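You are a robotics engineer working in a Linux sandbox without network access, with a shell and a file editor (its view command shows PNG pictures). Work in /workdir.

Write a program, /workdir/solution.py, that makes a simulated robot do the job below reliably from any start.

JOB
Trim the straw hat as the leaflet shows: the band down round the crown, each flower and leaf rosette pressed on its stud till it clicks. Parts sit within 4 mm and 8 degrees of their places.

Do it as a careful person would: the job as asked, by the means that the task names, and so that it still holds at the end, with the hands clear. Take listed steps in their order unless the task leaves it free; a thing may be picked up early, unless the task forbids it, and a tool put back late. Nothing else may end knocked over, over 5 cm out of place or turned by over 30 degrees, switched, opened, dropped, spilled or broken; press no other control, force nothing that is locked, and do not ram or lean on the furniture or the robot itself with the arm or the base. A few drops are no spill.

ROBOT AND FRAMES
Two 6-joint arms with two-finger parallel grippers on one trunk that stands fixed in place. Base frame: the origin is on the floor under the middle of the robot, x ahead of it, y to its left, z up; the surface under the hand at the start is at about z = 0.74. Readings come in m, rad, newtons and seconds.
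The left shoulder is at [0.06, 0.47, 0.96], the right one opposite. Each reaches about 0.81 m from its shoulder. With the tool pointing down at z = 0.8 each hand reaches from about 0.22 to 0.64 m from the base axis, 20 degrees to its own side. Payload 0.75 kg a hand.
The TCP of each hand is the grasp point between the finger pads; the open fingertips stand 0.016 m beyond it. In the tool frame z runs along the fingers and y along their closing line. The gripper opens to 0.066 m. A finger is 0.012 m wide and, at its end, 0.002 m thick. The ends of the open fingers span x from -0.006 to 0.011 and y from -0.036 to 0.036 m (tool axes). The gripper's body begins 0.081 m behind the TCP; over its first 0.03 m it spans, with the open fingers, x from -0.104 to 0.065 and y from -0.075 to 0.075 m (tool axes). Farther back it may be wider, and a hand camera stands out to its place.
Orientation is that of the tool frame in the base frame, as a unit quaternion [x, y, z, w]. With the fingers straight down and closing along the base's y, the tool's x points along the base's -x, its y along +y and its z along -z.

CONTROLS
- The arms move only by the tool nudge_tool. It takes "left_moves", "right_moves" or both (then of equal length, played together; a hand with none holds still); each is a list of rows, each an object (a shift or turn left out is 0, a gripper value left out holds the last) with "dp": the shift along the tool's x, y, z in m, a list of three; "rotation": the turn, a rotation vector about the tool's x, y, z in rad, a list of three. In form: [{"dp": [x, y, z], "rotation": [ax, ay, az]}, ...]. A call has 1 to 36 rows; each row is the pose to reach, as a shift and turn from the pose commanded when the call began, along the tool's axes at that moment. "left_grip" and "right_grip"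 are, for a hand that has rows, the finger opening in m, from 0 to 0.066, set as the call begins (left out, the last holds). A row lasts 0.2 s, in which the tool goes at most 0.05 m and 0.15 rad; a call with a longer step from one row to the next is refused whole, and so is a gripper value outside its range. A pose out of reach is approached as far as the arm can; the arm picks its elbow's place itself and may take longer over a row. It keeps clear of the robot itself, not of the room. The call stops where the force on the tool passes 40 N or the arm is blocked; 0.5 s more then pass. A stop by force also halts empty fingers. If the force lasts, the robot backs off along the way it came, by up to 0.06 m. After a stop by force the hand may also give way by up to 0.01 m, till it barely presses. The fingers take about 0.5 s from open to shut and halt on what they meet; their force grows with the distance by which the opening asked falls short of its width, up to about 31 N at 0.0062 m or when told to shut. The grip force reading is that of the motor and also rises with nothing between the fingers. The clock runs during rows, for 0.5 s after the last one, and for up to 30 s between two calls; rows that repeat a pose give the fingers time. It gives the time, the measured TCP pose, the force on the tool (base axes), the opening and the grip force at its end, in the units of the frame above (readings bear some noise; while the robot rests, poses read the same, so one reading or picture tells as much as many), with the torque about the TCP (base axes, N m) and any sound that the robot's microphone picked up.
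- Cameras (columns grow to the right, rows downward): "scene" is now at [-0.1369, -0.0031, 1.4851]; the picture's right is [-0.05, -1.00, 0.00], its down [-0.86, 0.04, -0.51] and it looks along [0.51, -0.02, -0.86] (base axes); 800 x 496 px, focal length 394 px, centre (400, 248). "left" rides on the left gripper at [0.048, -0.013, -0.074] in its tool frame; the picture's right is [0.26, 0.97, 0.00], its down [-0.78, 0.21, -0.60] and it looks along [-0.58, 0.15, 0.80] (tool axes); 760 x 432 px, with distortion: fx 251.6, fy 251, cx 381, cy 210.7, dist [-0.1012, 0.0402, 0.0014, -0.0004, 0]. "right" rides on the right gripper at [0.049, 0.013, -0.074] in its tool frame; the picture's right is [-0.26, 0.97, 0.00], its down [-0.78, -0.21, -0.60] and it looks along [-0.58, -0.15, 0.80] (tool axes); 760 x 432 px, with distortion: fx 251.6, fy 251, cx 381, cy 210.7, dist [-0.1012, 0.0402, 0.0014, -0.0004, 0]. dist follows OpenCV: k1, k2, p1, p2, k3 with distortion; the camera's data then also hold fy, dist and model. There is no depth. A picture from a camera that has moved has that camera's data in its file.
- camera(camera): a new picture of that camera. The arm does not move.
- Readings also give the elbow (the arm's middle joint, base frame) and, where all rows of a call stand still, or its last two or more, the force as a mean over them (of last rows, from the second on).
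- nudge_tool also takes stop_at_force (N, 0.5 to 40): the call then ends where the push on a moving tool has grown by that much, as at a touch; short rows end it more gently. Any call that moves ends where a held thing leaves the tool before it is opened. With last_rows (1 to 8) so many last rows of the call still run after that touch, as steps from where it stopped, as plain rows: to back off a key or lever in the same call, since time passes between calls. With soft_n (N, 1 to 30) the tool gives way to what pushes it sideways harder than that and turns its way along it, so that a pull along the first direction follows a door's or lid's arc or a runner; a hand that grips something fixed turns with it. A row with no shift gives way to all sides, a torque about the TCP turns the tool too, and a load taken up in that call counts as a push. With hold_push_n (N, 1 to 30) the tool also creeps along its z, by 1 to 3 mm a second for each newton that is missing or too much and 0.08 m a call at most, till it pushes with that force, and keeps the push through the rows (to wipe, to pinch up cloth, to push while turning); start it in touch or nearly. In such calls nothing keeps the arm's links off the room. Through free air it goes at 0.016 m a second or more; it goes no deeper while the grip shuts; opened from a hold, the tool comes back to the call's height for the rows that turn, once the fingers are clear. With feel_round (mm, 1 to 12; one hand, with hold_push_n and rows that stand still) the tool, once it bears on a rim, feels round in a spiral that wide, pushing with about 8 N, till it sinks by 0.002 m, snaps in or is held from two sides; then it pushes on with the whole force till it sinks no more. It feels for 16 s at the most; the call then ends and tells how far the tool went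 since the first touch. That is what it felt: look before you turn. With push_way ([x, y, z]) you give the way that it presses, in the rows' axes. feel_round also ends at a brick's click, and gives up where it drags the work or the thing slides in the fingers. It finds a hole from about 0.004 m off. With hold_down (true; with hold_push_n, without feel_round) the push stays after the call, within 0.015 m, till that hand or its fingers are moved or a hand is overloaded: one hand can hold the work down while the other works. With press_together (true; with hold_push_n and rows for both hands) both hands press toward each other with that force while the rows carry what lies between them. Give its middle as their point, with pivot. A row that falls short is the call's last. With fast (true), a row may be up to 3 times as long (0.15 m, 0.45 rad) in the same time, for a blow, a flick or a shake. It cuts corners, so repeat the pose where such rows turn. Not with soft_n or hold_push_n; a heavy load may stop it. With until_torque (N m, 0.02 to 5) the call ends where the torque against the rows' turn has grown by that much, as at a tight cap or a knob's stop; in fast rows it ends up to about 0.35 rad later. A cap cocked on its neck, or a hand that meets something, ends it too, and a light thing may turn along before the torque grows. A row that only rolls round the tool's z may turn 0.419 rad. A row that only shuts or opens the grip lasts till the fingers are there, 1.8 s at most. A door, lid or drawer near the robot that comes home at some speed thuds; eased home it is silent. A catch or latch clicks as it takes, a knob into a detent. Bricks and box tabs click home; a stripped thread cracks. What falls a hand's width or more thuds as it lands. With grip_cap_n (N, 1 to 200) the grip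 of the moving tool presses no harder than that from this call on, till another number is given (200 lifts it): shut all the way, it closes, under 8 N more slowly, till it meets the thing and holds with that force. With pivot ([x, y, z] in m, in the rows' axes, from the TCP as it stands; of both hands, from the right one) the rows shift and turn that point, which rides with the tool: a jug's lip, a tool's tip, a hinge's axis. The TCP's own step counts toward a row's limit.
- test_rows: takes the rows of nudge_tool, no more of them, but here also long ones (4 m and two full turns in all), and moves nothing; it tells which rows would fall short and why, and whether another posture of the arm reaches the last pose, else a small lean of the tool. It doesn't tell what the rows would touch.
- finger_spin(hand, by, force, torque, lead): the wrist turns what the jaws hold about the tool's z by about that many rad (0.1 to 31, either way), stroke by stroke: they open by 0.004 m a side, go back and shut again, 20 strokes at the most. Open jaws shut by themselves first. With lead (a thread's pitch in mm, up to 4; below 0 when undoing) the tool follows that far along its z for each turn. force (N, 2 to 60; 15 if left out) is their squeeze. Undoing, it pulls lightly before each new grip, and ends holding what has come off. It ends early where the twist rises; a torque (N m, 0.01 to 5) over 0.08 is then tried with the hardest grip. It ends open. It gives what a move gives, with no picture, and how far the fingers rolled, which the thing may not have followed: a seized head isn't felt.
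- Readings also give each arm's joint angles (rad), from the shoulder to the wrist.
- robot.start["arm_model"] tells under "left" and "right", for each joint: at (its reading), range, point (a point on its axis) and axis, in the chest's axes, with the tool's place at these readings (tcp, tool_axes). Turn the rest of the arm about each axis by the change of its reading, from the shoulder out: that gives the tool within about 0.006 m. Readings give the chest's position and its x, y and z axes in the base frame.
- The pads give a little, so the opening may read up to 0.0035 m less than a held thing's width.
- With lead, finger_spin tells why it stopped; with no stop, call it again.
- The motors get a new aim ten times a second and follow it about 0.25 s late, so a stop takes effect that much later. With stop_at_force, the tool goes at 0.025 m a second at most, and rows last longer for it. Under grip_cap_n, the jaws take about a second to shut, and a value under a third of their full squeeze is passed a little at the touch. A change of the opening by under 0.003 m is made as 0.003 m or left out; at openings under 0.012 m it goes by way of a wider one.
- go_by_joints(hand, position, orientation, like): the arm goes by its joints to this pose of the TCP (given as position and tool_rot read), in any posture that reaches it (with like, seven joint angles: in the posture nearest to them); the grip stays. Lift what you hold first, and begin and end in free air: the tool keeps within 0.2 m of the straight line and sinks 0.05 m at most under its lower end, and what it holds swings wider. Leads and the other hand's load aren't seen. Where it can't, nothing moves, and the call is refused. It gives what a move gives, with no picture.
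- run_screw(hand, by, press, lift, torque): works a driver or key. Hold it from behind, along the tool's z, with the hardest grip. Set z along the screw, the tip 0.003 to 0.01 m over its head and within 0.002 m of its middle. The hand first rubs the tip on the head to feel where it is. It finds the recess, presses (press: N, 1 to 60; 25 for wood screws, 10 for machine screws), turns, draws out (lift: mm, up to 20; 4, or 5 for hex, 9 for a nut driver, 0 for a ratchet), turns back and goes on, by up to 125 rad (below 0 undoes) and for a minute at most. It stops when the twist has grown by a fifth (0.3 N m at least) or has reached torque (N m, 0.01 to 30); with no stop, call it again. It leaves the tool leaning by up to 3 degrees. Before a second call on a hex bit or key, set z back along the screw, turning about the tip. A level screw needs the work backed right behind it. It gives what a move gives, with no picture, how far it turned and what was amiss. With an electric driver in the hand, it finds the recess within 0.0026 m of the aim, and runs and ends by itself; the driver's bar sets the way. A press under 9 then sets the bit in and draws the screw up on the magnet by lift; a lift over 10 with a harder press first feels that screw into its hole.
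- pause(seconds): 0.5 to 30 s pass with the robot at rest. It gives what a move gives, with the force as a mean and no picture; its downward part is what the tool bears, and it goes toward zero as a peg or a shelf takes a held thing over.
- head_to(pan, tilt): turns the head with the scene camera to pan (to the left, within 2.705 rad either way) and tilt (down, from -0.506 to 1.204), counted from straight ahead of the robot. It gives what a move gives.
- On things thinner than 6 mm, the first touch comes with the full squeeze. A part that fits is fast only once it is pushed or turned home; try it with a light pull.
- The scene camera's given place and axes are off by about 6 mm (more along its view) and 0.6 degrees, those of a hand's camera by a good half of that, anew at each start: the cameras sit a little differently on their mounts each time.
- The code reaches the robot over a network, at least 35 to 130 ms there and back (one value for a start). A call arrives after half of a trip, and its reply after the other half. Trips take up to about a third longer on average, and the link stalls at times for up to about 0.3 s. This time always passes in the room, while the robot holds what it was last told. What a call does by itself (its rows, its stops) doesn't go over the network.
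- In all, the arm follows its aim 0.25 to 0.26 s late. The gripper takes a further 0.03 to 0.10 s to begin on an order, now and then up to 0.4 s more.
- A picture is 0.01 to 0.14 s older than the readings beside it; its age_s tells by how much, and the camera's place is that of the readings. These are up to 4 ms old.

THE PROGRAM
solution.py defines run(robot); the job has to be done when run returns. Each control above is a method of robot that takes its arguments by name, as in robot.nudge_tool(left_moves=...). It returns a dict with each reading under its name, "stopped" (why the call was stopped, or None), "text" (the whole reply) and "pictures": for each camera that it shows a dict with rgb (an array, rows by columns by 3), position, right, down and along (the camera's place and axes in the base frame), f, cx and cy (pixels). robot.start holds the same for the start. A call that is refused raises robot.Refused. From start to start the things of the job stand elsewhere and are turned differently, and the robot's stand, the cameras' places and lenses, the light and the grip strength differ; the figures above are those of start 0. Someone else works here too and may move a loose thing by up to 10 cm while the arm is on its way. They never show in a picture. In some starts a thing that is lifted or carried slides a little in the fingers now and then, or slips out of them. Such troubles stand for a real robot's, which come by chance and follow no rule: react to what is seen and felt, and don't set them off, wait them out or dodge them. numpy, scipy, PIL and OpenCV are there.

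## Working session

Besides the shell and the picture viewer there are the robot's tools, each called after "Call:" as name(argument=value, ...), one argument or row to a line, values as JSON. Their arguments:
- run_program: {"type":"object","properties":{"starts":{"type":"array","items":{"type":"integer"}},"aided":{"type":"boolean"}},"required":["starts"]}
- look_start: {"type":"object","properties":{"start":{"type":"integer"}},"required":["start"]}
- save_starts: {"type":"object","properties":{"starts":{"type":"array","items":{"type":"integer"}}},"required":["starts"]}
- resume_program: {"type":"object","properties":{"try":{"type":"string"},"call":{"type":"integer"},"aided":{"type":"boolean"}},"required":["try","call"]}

Start 0 reads:
t: 0.0
left_position: [0.2855, 0.0409, 1.0533]
left_tool_rot: [0.003, 1.0, 0.008, -0.004]
left_force: [-0.5, 0.7, -0.1]
left_ft_torque: [-0.04, 0.01, 0.01]
left_finger_gap: 0.066
left_finger_force: 0.0
left_joint angles: [1.087, 0.489, 0.0, 0.894, 0.002, 1.777, 1.082]
left_elbow: [0.1498, 0.2991, 1.1971]
right_position: [0.4727, -0.3377, 1.0033]
right_tool_rot: [-0.001, 1.0, -0.003, -0.008]
right_force: [0.4, -0.5, 0.2]
right_ft_torque: [0.03, -0.02, 0.03]
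right_finger_gap: 0.066
right_finger_force: 0.1
right_joint angles: [0.311, 0.274, 0.0, 1.396, -0.002, 1.489, 0.309]
right_elbow: [0.1919, -0.4279, 1.2331]
chest position: [0.0001, 0.0002, 0.9599]
chest axes: [[1.0, -0.0002, 0.0], [0.0002, 1.0, 0.0], [0.0, 0.0, 1.0]]
head pan, tilt: [-0.045, 1.038]
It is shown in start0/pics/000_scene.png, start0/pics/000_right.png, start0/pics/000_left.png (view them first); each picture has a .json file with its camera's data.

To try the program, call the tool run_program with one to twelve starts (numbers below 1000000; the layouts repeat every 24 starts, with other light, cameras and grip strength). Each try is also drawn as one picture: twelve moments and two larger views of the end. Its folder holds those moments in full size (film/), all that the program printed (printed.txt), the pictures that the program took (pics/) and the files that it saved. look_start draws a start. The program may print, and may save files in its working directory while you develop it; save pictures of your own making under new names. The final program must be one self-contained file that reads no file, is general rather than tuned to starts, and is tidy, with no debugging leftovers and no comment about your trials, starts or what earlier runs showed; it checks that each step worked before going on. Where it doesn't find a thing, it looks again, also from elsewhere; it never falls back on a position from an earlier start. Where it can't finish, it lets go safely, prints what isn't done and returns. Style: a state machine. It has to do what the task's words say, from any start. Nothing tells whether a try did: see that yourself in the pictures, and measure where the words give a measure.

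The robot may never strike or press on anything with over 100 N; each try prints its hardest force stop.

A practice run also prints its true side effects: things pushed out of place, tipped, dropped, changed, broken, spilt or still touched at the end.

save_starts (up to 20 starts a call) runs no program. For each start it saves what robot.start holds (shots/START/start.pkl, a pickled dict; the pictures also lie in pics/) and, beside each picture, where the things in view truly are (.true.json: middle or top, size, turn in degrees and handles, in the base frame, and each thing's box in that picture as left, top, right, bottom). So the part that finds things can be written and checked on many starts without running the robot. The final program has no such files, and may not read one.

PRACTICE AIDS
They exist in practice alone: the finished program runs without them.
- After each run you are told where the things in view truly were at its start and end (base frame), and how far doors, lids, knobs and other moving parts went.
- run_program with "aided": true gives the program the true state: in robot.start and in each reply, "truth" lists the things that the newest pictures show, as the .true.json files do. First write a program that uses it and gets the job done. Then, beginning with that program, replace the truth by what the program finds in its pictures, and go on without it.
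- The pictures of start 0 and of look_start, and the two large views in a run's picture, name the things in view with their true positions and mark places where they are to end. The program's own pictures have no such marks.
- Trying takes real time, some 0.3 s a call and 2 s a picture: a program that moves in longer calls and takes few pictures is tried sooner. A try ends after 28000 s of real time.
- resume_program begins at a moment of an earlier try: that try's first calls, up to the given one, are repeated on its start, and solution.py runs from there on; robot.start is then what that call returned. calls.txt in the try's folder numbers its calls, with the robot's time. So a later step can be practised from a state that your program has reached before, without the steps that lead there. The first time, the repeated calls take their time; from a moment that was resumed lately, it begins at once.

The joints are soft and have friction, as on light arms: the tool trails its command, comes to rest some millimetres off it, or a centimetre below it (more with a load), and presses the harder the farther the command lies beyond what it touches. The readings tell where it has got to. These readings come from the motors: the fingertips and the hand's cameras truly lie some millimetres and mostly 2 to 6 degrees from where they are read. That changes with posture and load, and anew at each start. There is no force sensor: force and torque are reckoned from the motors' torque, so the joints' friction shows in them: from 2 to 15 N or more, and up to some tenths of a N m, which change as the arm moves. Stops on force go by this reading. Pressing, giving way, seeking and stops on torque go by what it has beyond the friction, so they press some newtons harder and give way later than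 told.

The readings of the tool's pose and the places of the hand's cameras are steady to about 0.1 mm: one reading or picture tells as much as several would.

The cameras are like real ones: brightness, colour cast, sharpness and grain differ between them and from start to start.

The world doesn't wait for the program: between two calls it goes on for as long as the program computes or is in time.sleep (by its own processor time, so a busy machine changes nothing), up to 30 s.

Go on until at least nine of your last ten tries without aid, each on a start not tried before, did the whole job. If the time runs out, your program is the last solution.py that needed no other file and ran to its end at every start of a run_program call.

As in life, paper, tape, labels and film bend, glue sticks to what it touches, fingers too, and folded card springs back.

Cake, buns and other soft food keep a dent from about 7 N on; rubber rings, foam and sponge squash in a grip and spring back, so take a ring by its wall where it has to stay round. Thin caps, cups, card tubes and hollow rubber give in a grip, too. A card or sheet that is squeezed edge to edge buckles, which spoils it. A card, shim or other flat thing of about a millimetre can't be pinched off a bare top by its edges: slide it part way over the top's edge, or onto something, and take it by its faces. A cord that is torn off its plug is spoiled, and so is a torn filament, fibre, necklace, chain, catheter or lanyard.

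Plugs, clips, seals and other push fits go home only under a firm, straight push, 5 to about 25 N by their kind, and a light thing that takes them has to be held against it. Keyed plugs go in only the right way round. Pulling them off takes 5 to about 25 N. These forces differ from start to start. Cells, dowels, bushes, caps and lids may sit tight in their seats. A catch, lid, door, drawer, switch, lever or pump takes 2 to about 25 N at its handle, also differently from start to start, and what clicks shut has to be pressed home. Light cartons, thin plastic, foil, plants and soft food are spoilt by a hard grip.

```bash
cd /workdir; ls -laR . | head -50; nproc; free -g; python3 -V; pip list 2>/dev/null
```

```text
.:
total 16
drwxr-xr-x  4 agent agent 4096 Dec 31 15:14 .
drwxr-xr-x 22 root  root  4096 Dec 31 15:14 ..
drwxr-xr-x  2 agent agent 4096 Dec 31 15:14 pics
drwxr-xr-x  3 agent agent 4096 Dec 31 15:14 start0

./pics:
total 8
drwxr-xr-x 2 agent agent 4096 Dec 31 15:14 .
drwxr-xr-x 4 agent agent 4096 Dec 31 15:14 ..

./start0:
total 12
drwxr-xr-x 3 agent agent 4096 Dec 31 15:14 .
drwxr-xr-x 4 agent agent 4096 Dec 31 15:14 ..
drwxr-xr-x 2 agent agent 4096 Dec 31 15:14 pics

./start0/pics:
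total 1408
drwxr-xr-x 2 agent agent   4096 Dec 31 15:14 .
drwxr-xr-x 3 agent agent   4096 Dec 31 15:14 ..
-rw-r--r-- 1 agent agent    274 Jan  1  1970 000_left.json
-rw-r--r-- 1 agent agent 494574 Jan  1  1970 000_left.png
-rw-r--r-- 1 agent agent    279 Jan  1  1970 000_right.json
-rw-r--r-- 1 agent agent 369308 Jan  1  1970 000_right.png
-rw-r--r-- 1 agent agent    200 Jan  1  1970 000_scene.json
-rw-r--r-- 1 agent agent 549631 Jan  1  1970 000_scene.png
2
               total        used        free      shared  buff/cache   available
Mem:               3           0           3           0           0           3
Swap:              0           0           0
Python 3.13.15
```

View /workdir/start0/pics/000_scene.png

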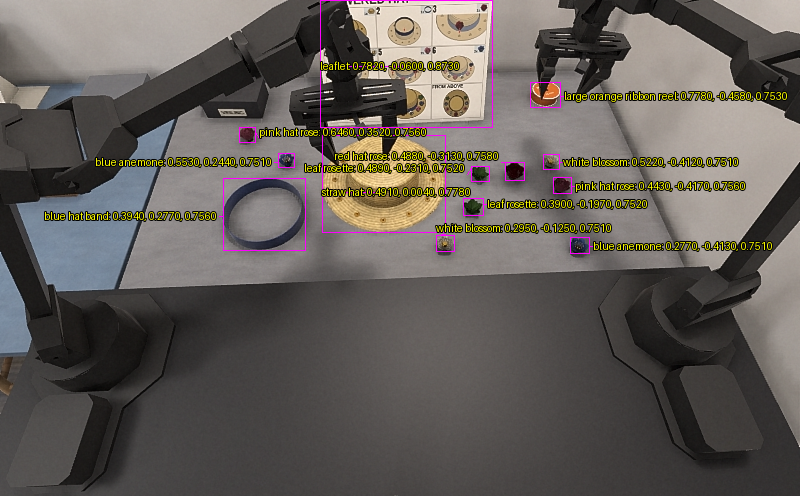

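View /workdir/start0/pics/000_right.png

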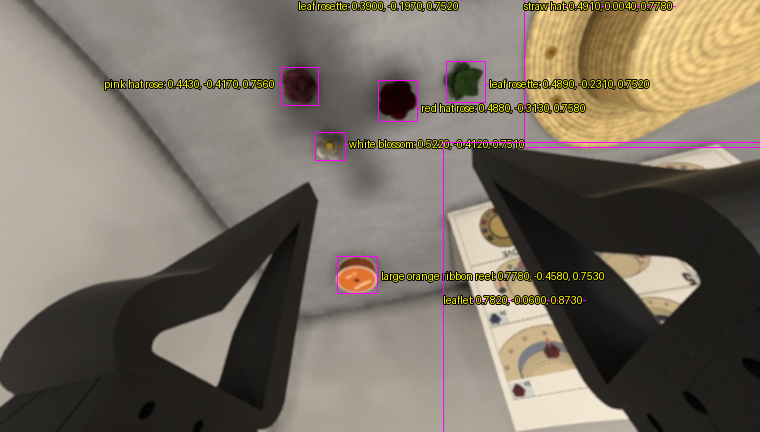

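View /workdir/start0/pics/000_left.png

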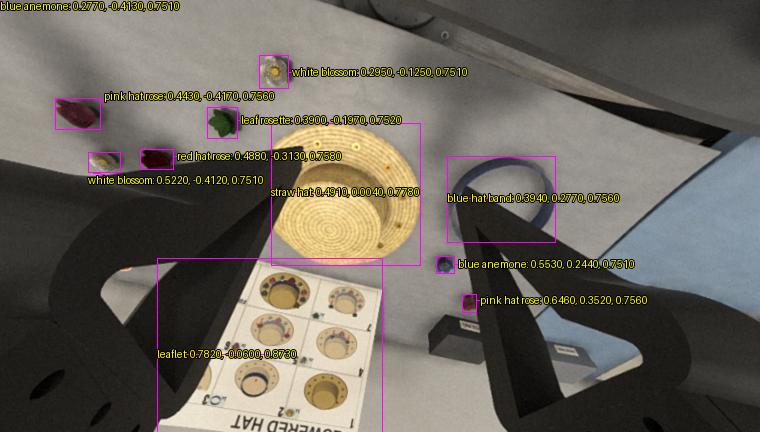

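Call:
save_starts(
  starts=[0,1,2,3,4,5,6,7,8,9,10,11],
)

```text
shots/0: start.pkl, pics/000_scene.true.json, pics/000_right.true.json, pics/000_left.true.json
shots/1: start.pkl, pics/000_scene.true.json, pics/000_right.true.json, pics/000_left.true.json
shots/2: start.pkl, pics/000_scene.true.json, pics/000_right.true.json, pics/000_left.true.json
shots/3: start.pkl, pics/000_scene.true.json, pics/000_right.true.json, pics/000_left.true.json
shots/4: start.pkl, pics/000_scene.true.json, pics/000_right.true.json, pics/000_left.true.json
shots/5: start.pkl, pics/000_scene.true.json, pics/000_right.true.json, pics/000_left.true.json
shots/6: start.pkl, pics/000_scene.true.json, pics/000_right.true.json, pics/000_left.true.json
shots/7: start.pkl, pics/000_scene.true.json, pics/000_right.true.json, pics/000_left.true.json
shots/8: start.pkl, pics/000_scene.true.json, pics/000_right.true.json, pics/000_left.true.json
shots/9: start.pkl, pics/000_scene.true.json, pics/000_right.true.json, pics/000_left.true.json
shots/10: start.pkl, pics/000_scene.true.json, pics/000_right.true.json, pics/000_left.true.json
shots/11: start.pkl, pics/000_scene.true.json, pics/000_right.true.json, pics/000_left.true.json
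```

```bash
cd /workdir; cat start0/pics/*.json; python3 -c "
import numpy, scipy, cv2, PIL; print(numpy.__version__, scipy.__version__, cv2.__version__, PIL.__version__)"; python3 -c "import matplotlib" ; which gcc g++
```

```text
{"position": [0.238, 0.0273, 1.128], "right": [-0.2514, 0.9678, 0.0172], "down": [0.7825, 0.1928, 0.5921], "along": [0.5697, 0.1624, -0.8057], "f": 251.6, "cx": 381.0, "cy": 210.7, "fy": 251.0, "dist": [-0.1012, 0.0402, 0.0014, -0.0004, 0], "model": "radial", "age_s": 0.03}{"position": [0.4248, -0.3246, 1.0779], "right": [0.2541, 0.9672, -0.0108], "down": [0.7852, -0.1997, 0.5862], "along": [0.5647, -0.1574, -0.8101], "f": 251.6, "cx": 381.0, "cy": 210.7, "fy": 251.0, "dist": [-0.1012, 0.0402, 0.0014, -0.0004, 0], "model": "radial", "age_s": 0.02}{"position": [-0.1369, -0.0031, 1.4851], "right": [-0.0452, -0.999, 0.0], "down": [-0.8608, 0.0389, -0.5074], "along": [0.5069, -0.0229, -0.8617], "f": 394.5, "cx": 400.0, "cy": 248.0, "age_s": 0.044}2.3.5 1.16.1 4.12.0 12.3.0Traceback (most recent call last):
  File "<string>", line 1, in <module>
    import matplotlib
ModuleNotFoundError: No module named 'matplotlib'
which: no gcc in (/usr/local/sbin:/usr/local/bin:/usr/sbin:/usr/bin:/sbin:/bin)
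which: no g++ in (/usr/local/sbin:/usr/local/bin:/usr/sbin:/usr/bin:/sbin:/bin)
```

Call:
save_starts(
  starts=[12,13,14,15,16,17,18,19,20,21,22,23],
)

```text
shots/12: start.pkl, pics/000_scene.true.json, pics/000_right.true.json, pics/000_left.true.json
shots/13: start.pkl, pics/000_scene.true.json, pics/000_right.true.json, pics/000_left.true.json
shots/14: start.pkl, pics/000_scene.true.json, pics/000_right.true.json, pics/000_left.true.json
shots/15: start.pkl, pics/000_scene.true.json, pics/000_right.true.json, pics/000_left.true.json
shots/16: start.pkl, pics/000_scene.true.json, pics/000_right.true.json, pics/000_left.true.json
shots/17: start.pkl, pics/000_scene.true.json, pics/000_right.true.json, pics/000_left.true.json
shots/18: start.pkl, pics/000_scene.true.json, pics/000_right.true.json, pics/000_left.true.json
shots/19: start.pkl, pics/000_scene.true.json, pics/000_right.true.json, pics/000_left.true.json
shots/20: start.pkl, pics/000_scene.true.json, pics/000_right.true.json, pics/000_left.true.json
shots/21: start.pkl, pics/000_scene.true.json, pics/000_right.true.json, pics/000_left.true.json
shots/22: start.pkl, pics/000_scene.true.json, pics/000_right.true.json, pics/000_left.true.json
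shots/23: start.pkl, pics/000_scene.true.json, pics/000_right.true.json, pics/000_left.true.json
```

```bash
cd /workdir; ls shots/0 shots/0/pics; cat shots/0/pics/000_scene.true.json; python3 -c "
import pickle
s=pickle.load(open('shots/0/start.pkl','rb'))
for k,v in s.items():
    if k=='pictures':
        for c,p in v.items(): print(c,{a:(b if a!='rgb' else b.shape) for a,b in p.items()})
    else: print(k,repr(v))
"
```

```text
shots/0:
pics
start.pkl

shots/0/pics:
000_left.json
000_left.png
000_left.true.json
000_right.json
000_right.png
000_right.true.json
000_scene.json
000_scene.png
000_scene.true.json
{"time_s": 0.0, "things": [{"name": "straw hat", "centre": [0.491, 0.004, 0.778], "size": [0.3, 0.3, 0.076], "yaw": -92.0, "tilt": 0, "foot_top_z": [0.74, 0.816], "box": [322, 135, 445, 232]}, {"name": "blue hat band", "centre": [0.394, 0.277, 0.756], "size": [0.177, 0.177, 0.032], "yaw": -86.0, "tilt": 0, "foot_top_z": [0.74, 0.772], "box": [223, 178, 305, 250]}, {"name": "leaf rosette", "centre": [0.39, -0.197, 0.752], "size": [0.042, 0.044, 0.024], "yaw": 66.0, "tilt": 0, "foot_top_z": [0.74, 0.763], "box": [463, 198, 483, 215]}, {"name": "blue anemone", "centre": [0.277, -0.413, 0.751], "size": [0.039, 0.039, 0.022], "yaw": -39.0, "tilt": 0, "foot_top_z": [0.74, 0.762], "box": [570, 237, 589, 253]}, {"name": "pink hat rose", "centre": [0.646, 0.352, 0.756], "size": [0.04, 0.04, 0.032], "yaw": 0.0, "tilt": 0, "foot_top_z": [0.74, 0.772], "box": [239, 127, 255, 142]}, {"name": "white blossom", "centre": [0.522, -0.412, 0.751], "size": [0.039, 0.039, 0.022], "yaw": 106.0, "tilt": 0, "foot_top_z": [0.74, 0.762], "box": [543, 154, 559, 169]}, {"name": "red hat rose", "centre": [0.488, -0.313, 0.758], "size": [0.046, 0.046, 0.036], "yaw": -61.0, "tilt": 0, "foot_top_z":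 [0.74, 0.776], "box": [505, 162, 524, 180]}, {"name": "white blossom", "centre": [0.295, -0.125, 0.751], "size": [0.039, 0.039, 0.022], "yaw": 92.0, "tilt": 0, "foot_top_z": [0.74, 0.762], "box": [436, 235, 454, 251]}, {"name": "pink hat rose", "centre": [0.443, -0.417, 0.756], "size": [0.04, 0.04, 0.032], "yaw": 85.0, "tilt": 0, "foot_top_z": [0.74, 0.772], "box": [553, 177, 571, 193]}, {"name": "blue anemone", "centre": [0.553, 0.244, 0.751], "size": [0.039, 0.039, 0.022], "yaw": -76.0, "tilt": 0, "foot_top_z": [0.74, 0.762], "box": [278, 153, 294, 167]}, {"name": "leaf rosette", "centre": [0.489, -0.231, 0.752], "size": [0.042, 0.044, 0.024], "yaw": -108.0, "tilt": 0, "foot_top_z": [0.74, 0.763], "box": [471, 166, 489, 181]}, {"name": "large orange ribbon reel", "centre": [0.778, -0.458, 0.753], "size": [0.076, 0.076, 0.026], "yaw": -70.0, "tilt": 0, "foot_top_z": [0.74, 0.766], "box": [530, 82, 560, 107]}, {"name": "leaflet", "centre": [0.782, -0.06, 0.873], "size": [0.42, 0.193, 0.265], "yaw": -89.0, "tilt": 0, "foot_top_z": [0.74, 1.005], "box": [320, 0, 492, 127]}]}stopped None
text 't: 0.0\nleft_position: [0.2855, 0.0409, 1.0533]\nleft_tool_rot: [0.003, 1.0, 0.008, -0.004]\nleft_force: [-0.5, 0.7, -0.1]\nleft_ft_torque: [-0.04, 0.01, 0.01]\nleft_finger_gap: 0.066\nleft_finger_force: 0.0\nleft_joint angles: [1.087, 0.489, 0.0, 0.894, 0.002, 1.777, 1.082]\nleft_elbow: [0.1498, 0.2991, 1.1971]\nright_position: [0.4727, -0.3377, 1.0033]\nright_tool_rot: [-0.001, 1.0, -0.003, -0.008]\nright_force: [0.4, -0.5, 0.2]\nright_ft_torque: [0.03, -0.02, 0.03]\nright_finger_gap: 0.066\nright_finger_force: 0.1\nright_joint angles: [0.311, 0.274, 0.0, 1.396, -0.002, 1.489, 0.309]\nright_elbow: [0.1919, -0.4279, 1.2331]\nchest position: [0.0001, 0.0002, 0.9599]\nchest axes: [[1.0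, -0.0002, 0.0], [0.0002, 1.0, 0.0], [0.0, 0.0, 1.0]]\nhead pan, tilt: [-0.045, 1.038]'
t 0.0
left_position [0.2855, 0.0409, 1.0533]
left_tool_rot [0.003, 1.0, 0.008, -0.004]
left_force [-0.5, 0.7, -0.1]
left_ft_torque [-0.04, 0.01, 0.01]
left_finger_gap 0.066
left_finger_force 0.0
left_joint angles [1.087, 0.489, 0.0, 0.894, 0.002, 1.777, 1.082]
left_elbow [0.1498, 0.2991, 1.1971]
right_position [0.4727, -0.3377, 1.0033]
right_tool_rot [-0.001, 1.0, -0.003, -0.008]
right_force [0.4, -0.5, 0.2]
right_ft_torque [0.03, -0.02, 0.03]
right_finger_gap 0.066
right_finger_force 0.1
right_joint angles [0.311, 0.274, 0.0, 1.396, -0.002, 1.489, 0.309]
right_elbow [0.1919, -0.4279, 1.2331]
chest position [0.0001, 0.0002, 0.9599]
chest axes [[1.0, -0.0002, 0.0], [0.0002, 1.0, 0.0], [0.0, 0.0, 1.0]]
head pan, tilt [-0.045, 1.038]
scene {'position': array([-0.1369, -0.0031,  1.4851]), 'right': array([-0.0452, -0.999 ,  0.    ]), 'down': array([-0.8608,  0.0389, -0.5074]), 'along': array([ 0.5069, -0.0229, -0.8617]), 'f': 394.5, 'cx': 400.0, 'cy': 248.0, 'age_s': 0.044, 'rgb': (496, 800, 3)}
right {'position': array([ 0.4248, -0.3246,  1.0779]), 'right': array([ 0.2541,  0.9672, -0.0108]), 'down': array([ 0.7852, -0.1997,  0.5862]), 'along': array([ 0.5647, -0.1574, -0.8101]), 'f': 251.6, 'cx': 381.0, 'cy': 210.7, 'fy': 251.0, 'dist': array([-0.1012,  0.0402,  0.0014, -0.0004,  0.    ]), 'model': 'radial', 'age_s': 0.02, 'rgb': (432, 760, 3)}
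left {'position': array([0.238 , 0.0273, 1.128 ]), 'right': array([-0.2514,  0.9678,  0.0172]), 'down': array([0.7825, 0.1928, 0.5921]), 'along': array([ 0.5697,  0.1624, -0.8057]), 'f': 251.6, 'cx': 381.0, 'cy': 210.7, 'fy': 251.0, 'dist': array([-0.1012,  0.0402,  0.0014, -0.0004,  0.    ]), 'model': 'radial', 'age_s': 0.03, 'rgb': (432, 760, 3)}
arm_model {'left': {'at': [1.08682, 0.48904, 0.0, 0.89326, 0.00192, 1.77762, 1.08141], 'range': [[-3.05433, 3.05433], [-1.81514, 1.22173], [0.0, 0.0], [0.03491, 3.10669], [-3.05433, 3.05433], [-1.8326, 2.19911], [-3.05433, 3.05433]], 'point': [[0.06, 0.47, -0.048], [0.06, 0.47, 0.0], [0.06, 0.47, 0.0], [0.15, 0.2987, 0.2369], [0.2415, 0.1248, 0.2744], [0.2872, 0.0379, 0.2931], [0.2861, 0.0395, 0.1884]], 'axis': [[0.0, 0.0, -1.0], [0.8851, 0.4653, 0.0], [0.0, 0.0, 0.0], [0.8851, 0.4653, 0.0], [-0.4571, 0.8695, -0.1875], [0.8853, 0.465, -0.0019], [0.0102, -0.0152, 0.9998]], 'slides': [False, False, False, False, False, False, False], 'tcp': [0.2852, 0.0409, 0.0934], 'tool_axes': [[-0.9999, 0.0049, 0.0095], [0.0051, 0.9999, 0.0151], [-0.0094, 0.0152, -0.9998]]}, 'right': {'at': [0.31102, 0.27349, 0.0, 1.39679, -0.00175, 1.48877, 0.30892], 'range': [[-3.05433, 3.05433], [-1.81514, 1.22173], [0.0, 0.0], [0.03491, 3.10669], [-3.05433, 3.05433], [-1.8326, 2.19911], [-3.05433, 3.05433]], 'point': [[0.06, -0.47, -0.0481], [0.06, -0.47, 0.0], [0.06, -0.47, 0.0], [0.1917, -0.4277, 0.2728], [0.3812, -0.3668, 0.2529], [0.4759, -0.3363, 0.243], [0.4743, -0.337, 0.1382]], 'axis': [[0.0, 0.0, 1.0], [-0.306, 0.952, 0.0], [0.0, 0.0, 0.0], [-0.306, 0.952, 0.0], [0.9473, 0.3045, -0.0993], [-0.3062, 0.952, -0.0018], [-0.0161, -0.0071, -0.9998]], 'slides': [False, False, False, False, False, False, False], 'tcp': [0.4728, -0.3377, 0.0432], 'tool_axes':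 [[-0.9999, -0.0014, 0.0153], [-0.0015, 1.0, -0.007], [-0.0153, -0.0071, -0.9999]]}}
```

```bash
cd /workdir; python3 -c "
import json,pickle
for s in range(24):
    d={}
    for c in ['scene','left','right']:
        for t in json.load(open(f'shots/{s}/pics/000_{c}.true.json'))['things']:
            d[(t['name'],tuple(t['centre']))]=t
    st=pickle.load(open(f'shots/{s}/start.pkl','rb'))
    print('---',s,st['left_position'],st['right_position'],st['head pan, tilt'],st['chest position'])
    for k,t in sorted(d.items()): print('  ',t['name'],t['centre'],t['size'],t['yaw'],t['tilt'])
" | head -230
python3 -c "
from PIL import Image
for k in range(4):
    W=Image.new('RGB',(1600,496*3))
    for i in range(6):
        W.paste(Image.open(f'/workdir/shots/{k*6+i}/pics/000_scene.png'),((i%2)*800,(i//2)*496))
    W.save(f'/tmp/m{k}.png')
"
```

```text
--- 0 [0.2855, 0.0409, 1.0533] [0.4727, -0.3377, 1.0033] [-0.045, 1.038] [0.0001, 0.0002, 0.9599]
   blue anemone [0.277, -0.413, 0.751] [0.039, 0.039, 0.022] -39.0 0
   blue anemone [0.553, 0.244, 0.751] [0.039, 0.039, 0.022] -76.0 0
   blue hat band [0.394, 0.277, 0.756] [0.177, 0.177, 0.032] -86.0 0
   large orange ribbon reel [0.778, -0.458, 0.753] [0.076, 0.076, 0.026] -70.0 0
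   leaf rosette [0.39, -0.197, 0.752] [0.042, 0.044, 0.024] 66.0 0
   leaf rosette [0.489, -0.231, 0.752] [0.042, 0.044, 0.024] -108.0 0
   leaflet [0.782, -0.06, 0.873] [0.42, 0.193, 0.265] -89.0 0
   pink hat rose [0.443, -0.417, 0.756] [0.04, 0.04, 0.032] 85.0 0
   pink hat rose [0.646, 0.352, 0.756] [0.04, 0.04, 0.032] 0.0 0
   red hat rose [0.488, -0.313, 0.758] [0.046, 0.046, 0.036] -61.0 0
   straw hat [0.491, 0.004, 0.778] [0.3, 0.3, 0.076] -92.0 0
   white blossom [0.295, -0.125, 0.751] [0.039, 0.039, 0.022] 92.0 0
   white blossom [0.522, -0.412, 0.751] [0.039, 0.039, 0.022] 106.0 0
--- 1 [0.3506, 0.033, 0.9761] [0.3454, -0.3209, 1.1067] [-0.08, 0.995] [-0.0001, 0.0, 0.9601]
   blue anemone [0.526, -0.339, 0.751] [0.039, 0.039, 0.022] 89.0 0
   blue anemone [0.695, 0.337, 0.751] [0.039, 0.039, 0.022] 23.0 0
   blue hat band [0.452, 0.25, 0.756] [0.177, 0.177, 0.032] -91.0 0
   leaf rosette [0.374, -0.41, 0.752] [0.042, 0.044, 0.024] 92.0 0
   leaf rosette [0.415, -0.323, 0.752] [0.042, 0.044, 0.024] -99.0 0
   pink hat rose [0.569, -0.431, 0.756] [0.04, 0.04, 0.032] -165.0 0
   pink hat rose [0.584, 0.222, 0.756] [0.04, 0.04, 0.032] -161.0 0
   red hat rose [0.512, -0.261, 0.758] [0.046, 0.046, 0.036] 55.0 0
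   straw hat [0.501, -0.05, 0.778] [0.3, 0.3, 0.076] -94.0 0
   white blossom [0.444, -0.413, 0.751] [0.039, 0.039, 0.022] -158.0 0
   white blossom [0.618, -0.257, 0.751] [0.039, 0.039, 0.022] 135.0 0
--- 2 [0.2866, -0.0158, 0.9769] [0.2562, -0.3823, 1.0567] [0.26, 0.923] [-0.0001, -0.0001, 0.9598]
   blue anemone [0.41, -0.239, 0.751] [0.039, 0.039, 0.022] 3.0 0
   blue anemone [0.534, 0.238, 0.751] [0.039, 0.039, 0.022] 135.0 0
   blue hat band [0.363, 0.367, 0.756] [0.177, 0.177, 0.032] 22.0 0
   leaf rosette [0.317, -0.406, 0.752] [0.042, 0.044, 0.024] -108.0 0
   leaf rosette [0.332, -0.243, 0.752] [0.042, 0.044, 0.024] -75.0 0
   leaflet [0.689, -0.057, 0.873] [0.42, 0.193, 0.265] -86.0 0
   pink hat rose [0.358, 0.175, 0.756] [0.04, 0.04, 0.032] -115.0 0
   pink hat rose [0.386, -0.417, 0.756] [0.04, 0.04, 0.032] 93.0 0
   red hat rose [0.257, -0.266, 0.758] [0.046, 0.046, 0.036] 68.0 0
   straw hat [0.335, -0.044, 0.778] [0.3, 0.3, 0.076] 178.0 0
   white blossom [0.46, -0.308, 0.751] [0.039, 0.039, 0.022] 137.0 0
   white blossom [0.543, -0.409, 0.751] [0.039, 0.039, 0.022] 159.0 0
--- 3 [0.2816, 0.0609, 1.0418] [0.4328, -0.3914, 1.0774] [-0.117, 0.836] [-0.0003, -0.0, 0.9599]
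   blue anemone [0.518, -0.349, 0.751] [0.039, 0.039, 0.022] 101.0 0
   blue anemone [0.594, 0.382, 0.751] [0.039, 0.039, 0.022] -136.0 0
   blue hat band [0.379, 0.278, 0.756] [0.177, 0.177, 0.032] 96.0 0
   leaf rosette [0.312, -0.266, 0.752] [0.042, 0.044, 0.024] -136.0 0
   leaf rosette [0.429, -0.23, 0.752] [0.042, 0.044, 0.024] -117.0 0
   pink hat rose [0.554, 0.22, 0.756] [0.04, 0.04, 0.032] -72.0 0
   pink hat rose [0.578, -0.253, 0.756] [0.04, 0.04, 0.032] 84.0 0
   red hat rose [0.306, -0.35, 0.758] [0.046, 0.046, 0.036] -110.0 0
   straw hat [0.492, -0.03, 0.778] [0.3, 0.3, 0.076] -92.0 0
   white blossom [0.385, -0.493, 0.751] [0.039, 0.039, 0.022] 2.0 0
   white blossom [0.497, -0.47, 0.751] [0.039, 0.039, 0.022] 25.0 0
--- 4 [0.3872, 0.6267, 1.0389] [0.3952, -0.3973, 1.0099] [-0.295, 0.703] [-0.0001, 0.0001, 0.9599]
   blue anemone [0.642, -0.36, 0.751] [0.039, 0.039, 0.022] -151.0 0
   blue anemone [0.676, 0.34, 0.751] [0.039, 0.039, 0.022] 139.0 0
   blue hat band [0.466, 0.271, 0.756] [0.177, 0.177, 0.032] 86.0 0
   drilled block [0.608, 0.855, 0.761] [0.24, 0.07, 0.042] -90.0 0
   leaf rosette [0.382, -0.443, 0.752] [0.042, 0.044, 0.024] -60.0 0
   leaf rosette [0.472, -0.249, 0.752] [0.042, 0.044, 0.024] 156.0 0
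   pink hat rose [0.547, -0.216, 0.756] [0.04, 0.04, 0.032] -98.0 0
   pink hat rose [0.66, 0.224, 0.756] [0.04, 0.04, 0.032] -13.0 0
   red hat rose [0.513, -0.397, 0.758] [0.046, 0.046, 0.036] -81.0 0
   straw hat [0.5, -0.019, 0.778] [0.3, 0.3, 0.076] -91.0 0
   white blossom [0.389, -0.279, 0.751] [0.039, 0.039, 0.022] -94.0 0
   white blossom [0.543, -0.296, 0.751] [0.039, 0.039, 0.022] 56.0 0
--- 5 [0.2852, -0.0352, 0.9756] [0.3335, -0.3303, 1.0605] [-0.375, 1.002] [-0.0002, 0.0001, 0.96]
   blue anemone [0.341, -0.537, 0.751] [0.039, 0.039, 0.022] 85.0 0
   blue anemone [0.653, 0.136, 0.751] [0.039, 0.039, 0.022] -16.0 0
   blue hat band [0.369, 0.214, 0.756] [0.177, 0.177, 0.032] 173.0 0
   leaf rosette [0.465, -0.359, 0.752] [0.042, 0.044, 0.024] -76.0 0
   leaf rosette [0.588, -0.431, 0.752] [0.042, 0.044, 0.024] -48.0 0
   pink hat rose [0.333, -0.337, 0.756] [0.04, 0.04, 0.032] 161.0 0
   pink hat rose [0.641, 0.254, 0.756] [0.04, 0.04, 0.032] 166.0 0
   red hat rose [0.469, -0.463, 0.758] [0.046, 0.046, 0.036] -48.0 0
   straw hat [0.432, -0.125, 0.778] [0.3, 0.3, 0.076] -89.0 0
   white blossom [0.317, -0.441, 0.751] [0.039, 0.039, 0.022] -55.0 0
   white blossom [0.391, -0.45, 0.751] [0.039, 0.039, 0.022] -91.0 0
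--- 6 [0.2875, 0.0257, 1.0573] [0.4202, -0.4014, 1.0004] [-0.035, 0.759] [-0.0001, 0.0, 0.96]
   blue anemone [0.539, -0.22, 0.751] [0.039, 0.039, 0.022] 60.0 0
   blue anemone [0.609, 0.401, 0.751] [0.039, 0.039, 0.022] -33.0 0
   blue hat band [0.436, 0.296, 0.756] [0.177, 0.177, 0.032] -78.0 0
   leaf rosette [0.376, -0.34, 0.752] [0.042, 0.044, 0.024] -104.0 0
   leaf rosette [0.577, -0.364, 0.752] [0.042, 0.044, 0.024] 82.0 0
   pink hat rose [0.621, -0.224, 0.756] [0.04, 0.04, 0.032] -111.0 0
   pink hat rose [0.646, 0.247, 0.756] [0.04, 0.04, 0.032] -29.0 0
   red hat rose [0.514, -0.467, 0.758] [0.046, 0.046, 0.036] 71.0 0
   straw hat [0.507, -0.008, 0.778] [0.3, 0.3, 0.076] -93.0 0
   white blossom [0.388, -0.21, 0.751] [0.039, 0.039, 0.022] 85.0 0
   white blossom [0.537, -0.297, 0.751] [0.039, 0.039, 0.022] -75.0 0
--- 7 [0.2853, 0.0392, 1.0373] [0.4176, -0.4179, 1.0038] [-0.18, 0.792] [0.0, -0.0001, 0.9599]
   blue anemone [0.379, -0.234, 0.751] [0.039, 0.039, 0.022] 140.0 0
   blue anemone [0.59, 0.384, 0.751] [0.039, 0.039, 0.022] -37.0 0
   blue hat band [0.438, 0.252, 0.756] [0.177, 0.177, 0.032] -95.0 0
   leaf rosette [0.48, -0.279, 0.752] [0.042, 0.044, 0.024] -167.0 0
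   leaf rosette [0.698, -0.332, 0.752] [0.042, 0.044, 0.024] 103.0 0
   pink hat rose [0.31, -0.384, 0.756] [0.04, 0.04, 0.032] 109.0 0
   pink hat rose [0.61, 0.193, 0.756] [0.04, 0.04, 0.032] 105.0 0
   red hat rose [0.554, -0.41, 0.758] [0.046, 0.046, 0.036] -160.0 0
   straw hat [0.472, -0.034, 0.778] [0.3, 0.3, 0.076] -91.0 0
   white blossom [0.457, -0.41, 0.751] [0.039, 0.039, 0.022] -38.0 0
   white blossom [0.63, -0.242, 0.751] [0.039, 0.039, 0.022] -43.0 0
--- 8 [0.287, 0.0304, 1.0375] [0.3845, -0.3898, 1.0767] [0.024, 0.871] [0.0, -0.0001, 0.96]
   blue anemone [0.388, -0.429, 0.751] [0.039, 0.039, 0.022] -165.0 0
   blue anemone [0.648, 0.23, 0.751] [0.039, 0.039, 0.022] -128.0 0
   blue hat band [0.332, 0.304, 0.756] [0.177, 0.177, 0.032] -74.0 0
   leaf rosette [0.297, -0.388, 0.752] [0.042, 0.044, 0.024] -118.0 0
   leaf rosette [0.5, -0.376, 0.752] [0.042, 0.044, 0.024] 106.0 0
   pink hat rose [0.374, -0.327, 0.756] [0.04, 0.04, 0.032] 38.0 0
   pink hat rose [0.49, 0.271, 0.756] [0.04, 0.04, 0.032] -113.0 0
   red hat rose [0.314, -0.249, 0.758] [0.046, 0.046, 0.036] 70.0 0
   straw hat [0.415, -0.028, 0.778] [0.3, 0.3, 0.076] -94.0 0
   white blossom [0.468, -0.274, 0.751] [0.039, 0.039, 0.022] -28.0 0
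   white blossom [0.607, -0.301, 0.751] [0.039, 0.039, 0.022] -121.0 0
--- 9 [0.2852, -0.0352, 0.9766] [0.3463, -0.4831, 1.002] [-0.244, 0.82] [0.0001, -0.0001, 0.96]
   blue anemone [0.423, -0.525, 0.751] [0.039, 0.039, 0.022] -147.0 0
   blue anemone [0.512, 0.294, 0.751] [0.039, 0.039, 0.022] 145.0 0
   blue hat band [0.318, 0.264, 0.756] [0.177, 0.177, 0.032] -101.0 0
   leaf rosette [0.343, -0.528, 0.752] [0.042, 0.044, 0.024] 12.0 0
   leaf rosette [0.46, -0.288, 0.752] [0.042, 0.044, 0.024] 144.0 0
   leaflet [0.694, -0.127, 0.873] [0.42, 0.193, 0.265] -91.0 0
   pink hat rose [0.394, -0.383, 0.756] [0.04, 0.04, 0.032] -26.0 0
   pink hat rose [0.516, 0.173, 0.756] [0.04, 0.04, 0.032] 69.0 0
   red hat rose [0.292, -0.37, 0.758] [0.046, 0.046, 0.036] 82.0 0
   straw hat [0.397, -0.051, 0.778] [0.3, 0.3, 0.076] -177.0 0
   white blossom [0.225, -0.459, 0.751] [0.039, 0.039, 0.022] 78.0 0
   white blossom [0.317, -0.276, 0.751] [0.039, 0.039, 0.022] -66.0 0
--- 10 [0.3498, 0.0383, 0.9764] [0.4502, -0.3833, 1.0288] [-0.042, 1.096] [0.0002, -0.0001, 0.96]
   blue anemone [0.369, 0.22, 0.751] [0.039, 0.039, 0.022] -21.0 0
   blue anemone [0.386, -0.259, 0.751] [0.039, 0.039, 0.022] -134.0 0
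   blue hat band [0.428, 0.359, 0.756] [0.177, 0.177, 0.032] -175.0 0
   large orange ribbon reel [0.778, -0.458, 0.753] [0.076, 0.076, 0.026] -70.0 0
   leaf rosette [0.372, -0.39, 0.752] [0.042, 0.044, 0.024] 137.0 0
   leaf rosette [0.564, -0.283, 0.752] [0.042, 0.044, 0.024] -148.0 0
   leaflet [0.737, -0.145, 0.873] [0.42, 0.193, 0.265] -91.0 0
   pink hat rose [0.473, -0.251, 0.756] [0.04, 0.04, 0.032] -71.0 0
   pink hat rose [0.569, 0.279, 0.756] [0.04, 0.04, 0.032] 177.0 0
   red hat rose [0.462, -0.32, 0.758] [0.046, 0.046, 0.036] 104.0 0
   straw hat [0.426, -0.042, 0.778] [0.3, 0.3, 0.076] -90.0 0
   white blossom [0.251, -0.269, 0.751] [0.039, 0.039, 0.022] -12.0 0
   white blossom [0.584, -0.401, 0.751] [0.039, 0.039, 0.022] -40.0 0
--- 11 [0.3483, 0.0527, 0.9778] [0.3891, -0.3655, 1.019] [-0.024, 0.951] [0.0, -0.0001, 0.9601]
   blue anemone [0.447, -0.238, 0.751] [0.039, 0.039, 0.022] -120.0 0
   blue anemone [0.566, 0.233, 0.751] [0.039, 0.039, 0.022] 148.0 0
   blue hat band [0.354, 0.256, 0.756] [0.177, 0.177, 0.032] 108.0 0
   leaf rosette [0.281, -0.384, 0.752] [0.042, 0.044, 0.024] 103.0 0
   leaf rosette [0.56, -0.421, 0.752] [0.042, 0.044, 0.024] -49.0 0
   leaflet [0.745, 0.059, 0.873] [0.42, 0.193, 0.265] -95.0 0
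   pink hat rose [0.528, -0.229, 0.756] [0.04, 0.04, 0.032] -117.0 0
   pink hat rose [0.54, 0.373, 0.756] [0.04, 0.04, 0.032] -130.0 0
   red hat rose [0.668, -0.425, 0.758] [0.046, 0.046, 0.036] 127.0 0
   straw hat [0.419, -0.024, 0.778] [0.3, 0.3, 0.076] -2.0 0
   white blossom [0.25, -0.245, 0.751] [0.039, 0.039, 0.022] 64.0 0
   white blossom [0.374, -0.249, 0.751] [0.039, 0.039, 0.022] -66.0 0
--- 12 [0.2872, -0.0106, 0.976] [0.399, -0.4347, 1.0792] [0.201, 1.084] [0.0001, 0.0001, 0.9599]
   blue anemone [0.588, -0.415, 0.751] [0.039, 0.039, 0.022] 8.0 0
   blue anemone [0.629, 0.073, 0.751] [0.039, 0.039, 0.022] 20.0 0
   blue hat band [0.401, 0.217, 0.756] [0.177, 0.177, 0.032] 63.0 0
   leaf rosette [0.556, -0.324, 0.752] [0.042, 0.044, 0.024] -176.0 0
   leaf rosette [0.659, -0.434, 0.752] [0.042, 0.044, 0.024] -140.0 0
   pink hat rose [0.562, 0.172, 0.756] [0.04, 0.04, 0.032] 103.0 0
   pink hat rose [0.623, -0.328, 0.756] [0.04, 0.04, 0.032] 137.0 0
   red hat rose [0.361, -0.306, 0.758] [0.046, 0.046, 0.036] 49.0 0
   straw hat [0.425, -0.105, 0.778] [0.3, 0.3, 0.076] -91.0 0
   white blossom [0.384, -0.399, 0.751] [0.039, 0.039, 0.022] -123.0 0
   white blossom [0.512, -0.405, 0.751] [0.039, 0.039, 0.022] -14.0 0
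--- 13 [0.2877, 0.0117, 1.0416] [0.3277, -0.3293, 1.0637] [-0.201, 0.871] [-0.0, -0.0002, 0.9598]
   blue anemone [0.514, -0.493, 0.751] [0.039, 0.039, 0.022] 60.0 0
   blue anemone [0.565, 0.172, 0.751] [0.039, 0.039, 0.022] -161.0 0
   blue hat band [0.358, 0.24, 0.756] [0.177, 0.177, 0.032] 98.0 0
   leaf rosette [0.256, -0.349, 0.752] [0.042, 0.044, 0.024] 161.0 0
   leaf rosette [0.478, -0.279, 0.752] [0.042, 0.044, 0.024] 69.0 0
   pink hat rose [0.541, -0.394, 0.756] [0.04, 0.04, 0.032] -137.0 0
   pink hat rose [0.672, 0.239, 0.756] [0.04, 0.04, 0.032] 133.0 0
   red hat rose [0.364, -0.28, 0.758] [0.046, 0.046, 0.036] 21.0 0
   straw hat [0.413, -0.038, 0.778] [0.3, 0.3, 0.076] -90.0 0
   white blossom [0.281, -0.272, 0.751] [0.039, 0.039, 0.022] 52.0 0
   white blossom [0.296, -0.47, 0.751] [0.039, 0.039, 0.022] 33.0 0
--- 14 [0.2845, -0.0396, 0.975] [0.3572, -0.4741, 1.022] [-0.293, 0.815] [0.0001, -0.0, 0.96]
   blue anemone [0.605, -0.216, 0.751] [0.039, 0.039, 0.022] -82.0 0
   blue hat band [0.313, 0.267, 0.756] [0.177, 0.177, 0.032] -89.0 0
   leaf rosette [0.285, -0.235, 0.752] [0.042, 0.044, 0.024] -118.0 0
   leaf rosette [0.377, -0.459, 0.752] [0.042, 0.044, 0.024] -58.0 0
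   pink hat rose [0.487, 0.168, 0.756] [0.04, 0.04, 0.032] 126.0 0
   pink hat rose [0.572, -0.529, 0.756] [0.04, 0.04, 0.032] 126.0 0
   red hat rose [0.448, -0.288, 0.758] [0.046, 0.046, 0.036] 7.0 0
   straw hat [0.413, -0.038, 0.778] [0.3, 0.3, 0.076] -90.0 0
   white blossom [0.31, -0.367, 0.751] [0.039, 0.039, 0.022] -131.0 0
   white blossom [0.647, -0.326, 0.751] [0.039, 0.039, 0.022] 150.0 0
--- 15 [0.3496, 0.0415, 1.0025] [0.3034, -0.3412, 1.0798] [0.204, 0.979] [0.0001, 0.0001, 0.9601]
   blue anemone [0.509, 0.325, 0.751] [0.039, 0.039, 0.022] -38.0 0
   blue anemone [0.631, -0.346, 0.751] [0.039, 0.039, 0.022] 95.0 0
   blue hat band [0.336, 0.274, 0.756] [0.177, 0.177, 0.032] -105.0 0
   leaf rosette [0.298, -0.265, 0.752] [0.042, 0.044, 0.024] -92.0 0
   leaf rosette [0.655, -0.243, 0.752] [0.042, 0.044, 0.024] 104.0 0
   leaflet [0.719, 0.04, 0.873] [0.42, 0.193, 0.265] -92.0 0
   pink hat rose [0.402, -0.444, 0.756] [0.04, 0.04, 0.032] -113.0 0
   pink hat rose [0.555, 0.196, 0.756] [0.04, 0.04, 0.032] -8.0 0
   red hat rose [0.344, -0.352, 0.758] [0.046, 0.046, 0.036] -110.0 0
   straw hat [0.413, -0.038, 0.778] [0.3, 0.3, 0.076] -90.0 0
   white blossom [0.444, -0.271, 0.751] [0.039, 0.039, 0.022] -101.0 0
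   white blossom [0.542, -0.279, 0.751] [0.039, 0.039, 0.022] 161.0 0
--- 16 [0.3993, 0.5929, 0.9647] [0.4484, -0.3829, 1.0374] [-0.005, 0.815] [-0.0, -0.0001, 0.9601]
   blue anemone [0.394, -0.326, 0.751] [0.039, 0.039, 0.022] 180.0 0
   blue anemone [0.601, 0.162, 0.751] [0.039, 0.039, 0.022] 128.0 0
   blue hat band [0.418, 0.254, 0.756] [0.177, 0.177, 0.032] -98.0 0
   drilled block [0.558, 0.855, 0.761] [0.24, 0.07, 0.042] -90.0 0
   leaf rosette [0.321, -0.41, 0.752] [0.042, 0.044, 0.024] 27.0 0
   leaf rosette [0.624, -0.269, 0.752] [0.042, 0.044, 0.024] -1.0 0
   pink hat rose [0.412, -0.394, 0.756] [0.04, 0.04, 0.032] -86.0 0
   pink hat rose [0.575, 0.278, 0.756] [0.04, 0.04, 0.032] -54.0 0
   red hat rose [0.433, -0.52, 0.758] [0.046, 0.046, 0.036] 109.0 0
   straw hat [0.469, -0.044, 0.778] [0.3, 0.3, 0.076] -95.0 0
   white blossom [0.494, -0.425, 0.751] [0.039, 0.039, 0.022] 142.0 0
   white blossom [0.535, -0.279, 0.751] [0.039, 0.039, 0.022] 51.0 0
--- 17 [0.3504, 0.0306, 0.9757] [0.3195, -0.3547, 1.109] [-0.148, 0.908] [0.0001, 0.0, 0.96]
   blue anemone [0.355, -0.449, 0.751] [0.039, 0.039, 0.022] 153.0 0
   blue anemone [0.575, 0.17, 0.751] [0.039, 0.039, 0.022] -106.0 0
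   blue hat band [0.469, 0.355, 0.756] [0.177, 0.177, 0.032] -86.0 0
   leaf rosette [0.307, -0.27, 0.752] [0.042, 0.044, 0.024] -110.0 0
   leaf rosette [0.453, -0.476, 0.752] [0.042, 0.044, 0.024] -65.0 0
   pink hat rose [0.411, -0.272, 0.756] [0.04, 0.04, 0.032] 123.0 0
   pink hat rose [0.612, 0.283, 0.756] [0.04, 0.04, 0.032] -2.0 0
   red hat rose [0.346, -0.342, 0.758] [0.046, 0.046, 0.036] 5.0 0
   straw hat [0.485, -0.041, 0.778] [0.3, 0.3, 0.076] -91.0 0
   white blossom [0.492, -0.318, 0.751] [0.039, 0.039, 0.022] -174.0 0
   white blossom [0.59, -0.282, 0.751] [0.039, 0.039, 0.022] 97.0 0
--- 18 [0.3506, 0.031, 0.9759] [0.4034, -0.4172, 1.106] [0.161, 0.749] [-0.0001, 0.0, 0.96]
   blue anemone [0.45, -0.313, 0.751] [0.039, 0.039, 0.022] 125.0 0
   blue anemone [0.677, 0.22, 0.751] [0.039, 0.039, 0.022] -98.0 0
   blue hat band [0.496, 0.321, 0.756] [0.177, 0.177, 0.032] -176.0 0
   leaf rosette [0.36, -0.372, 0.752] [0.042, 0.044, 0.024] 149.0 0Exception ignored on flushing sys.stdout:
BrokenPipeError: [Errno 32] Broken pipe
```

View /tmp/m0.png

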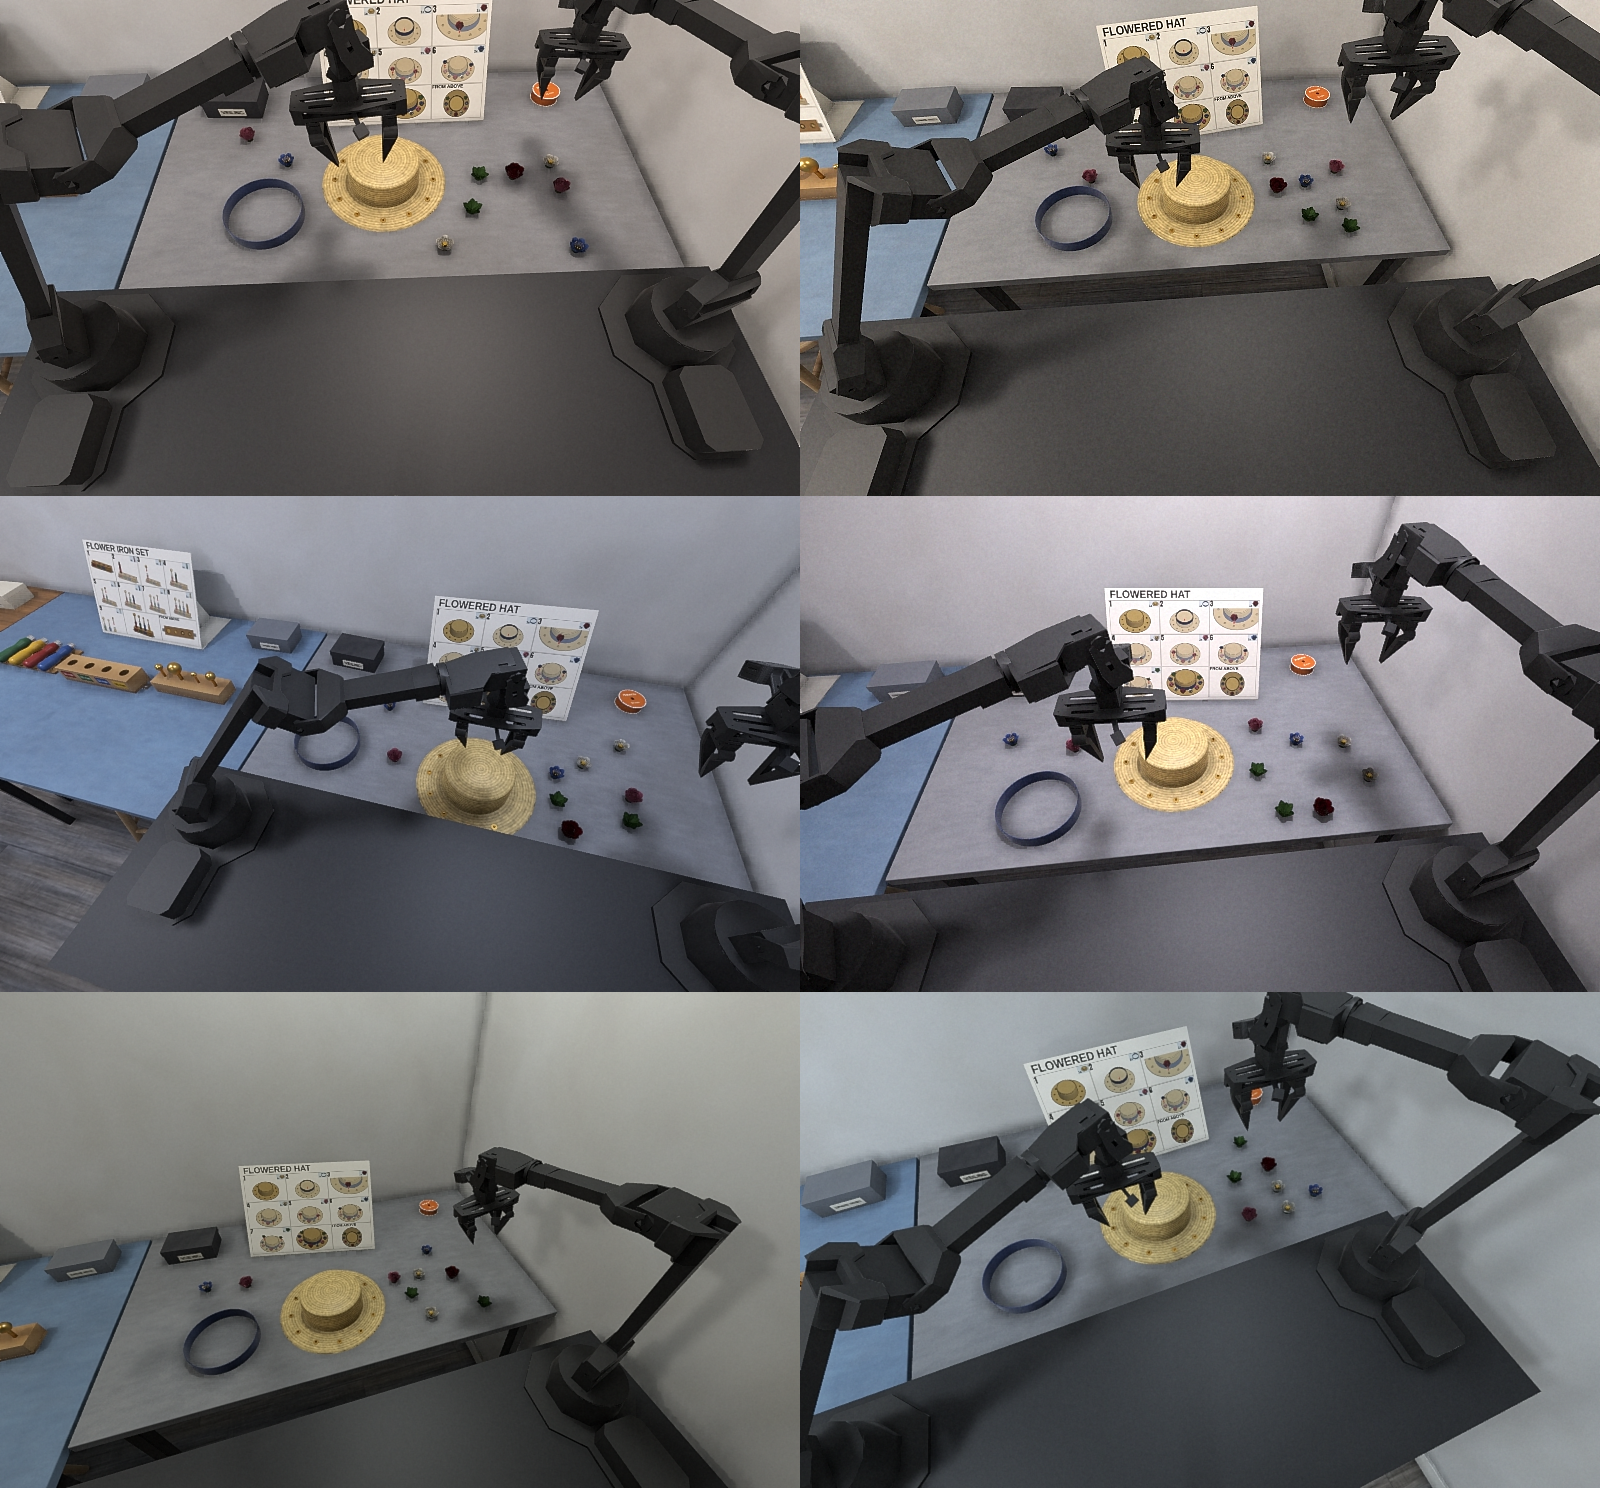

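Call:
look_start(
  start=4,
)

```text
t: 0.0
left_position: [0.3872, 0.6267, 1.0389]
left_tool_rot: [-0.001, 1.0, -0.006, -0.013]
left_force: [-0.2, -0.3, 0.0]
left_ft_torque: [0.02, -0.02, 0.01]
left_finger_gap: 0.066
left_finger_force: 0.1
left_joint angles: [-0.447, 0.033, 0.0, 1.602, 0.0, 1.538, -0.445]
left_elbow: [0.123, 0.5, 1.2582]
right_position: [0.3952, -0.3973, 1.0099]
right_tool_rot: [-0.001, 1.0, -0.001, -0.007]
right_force: [0.3, -0.2, 0.7]
right_ft_torque: [0.0, 0.03, 0.03]
right_finger_gap: 0.066
right_finger_force: 0.0
right_joint angles: [0.213, -0.03, 0.0, 1.775, 0.002, 1.41, 0.209]
right_elbow: [0.109, -0.4588, 1.262]
chest position: [-0.0001, 0.0001, 0.9599]
chest axes: [[1.0, -0.0002, 0.0], [0.0002, 1.0, 0.0], [0.0, 0.0, 1.0]]
head pan, tilt: [-0.295, 0.703]
pictures: runs/003_start4/pics/000_scene.png, runs/003_start4/pics/000_right.png, runs/003_start4/pics/000_left.png
```

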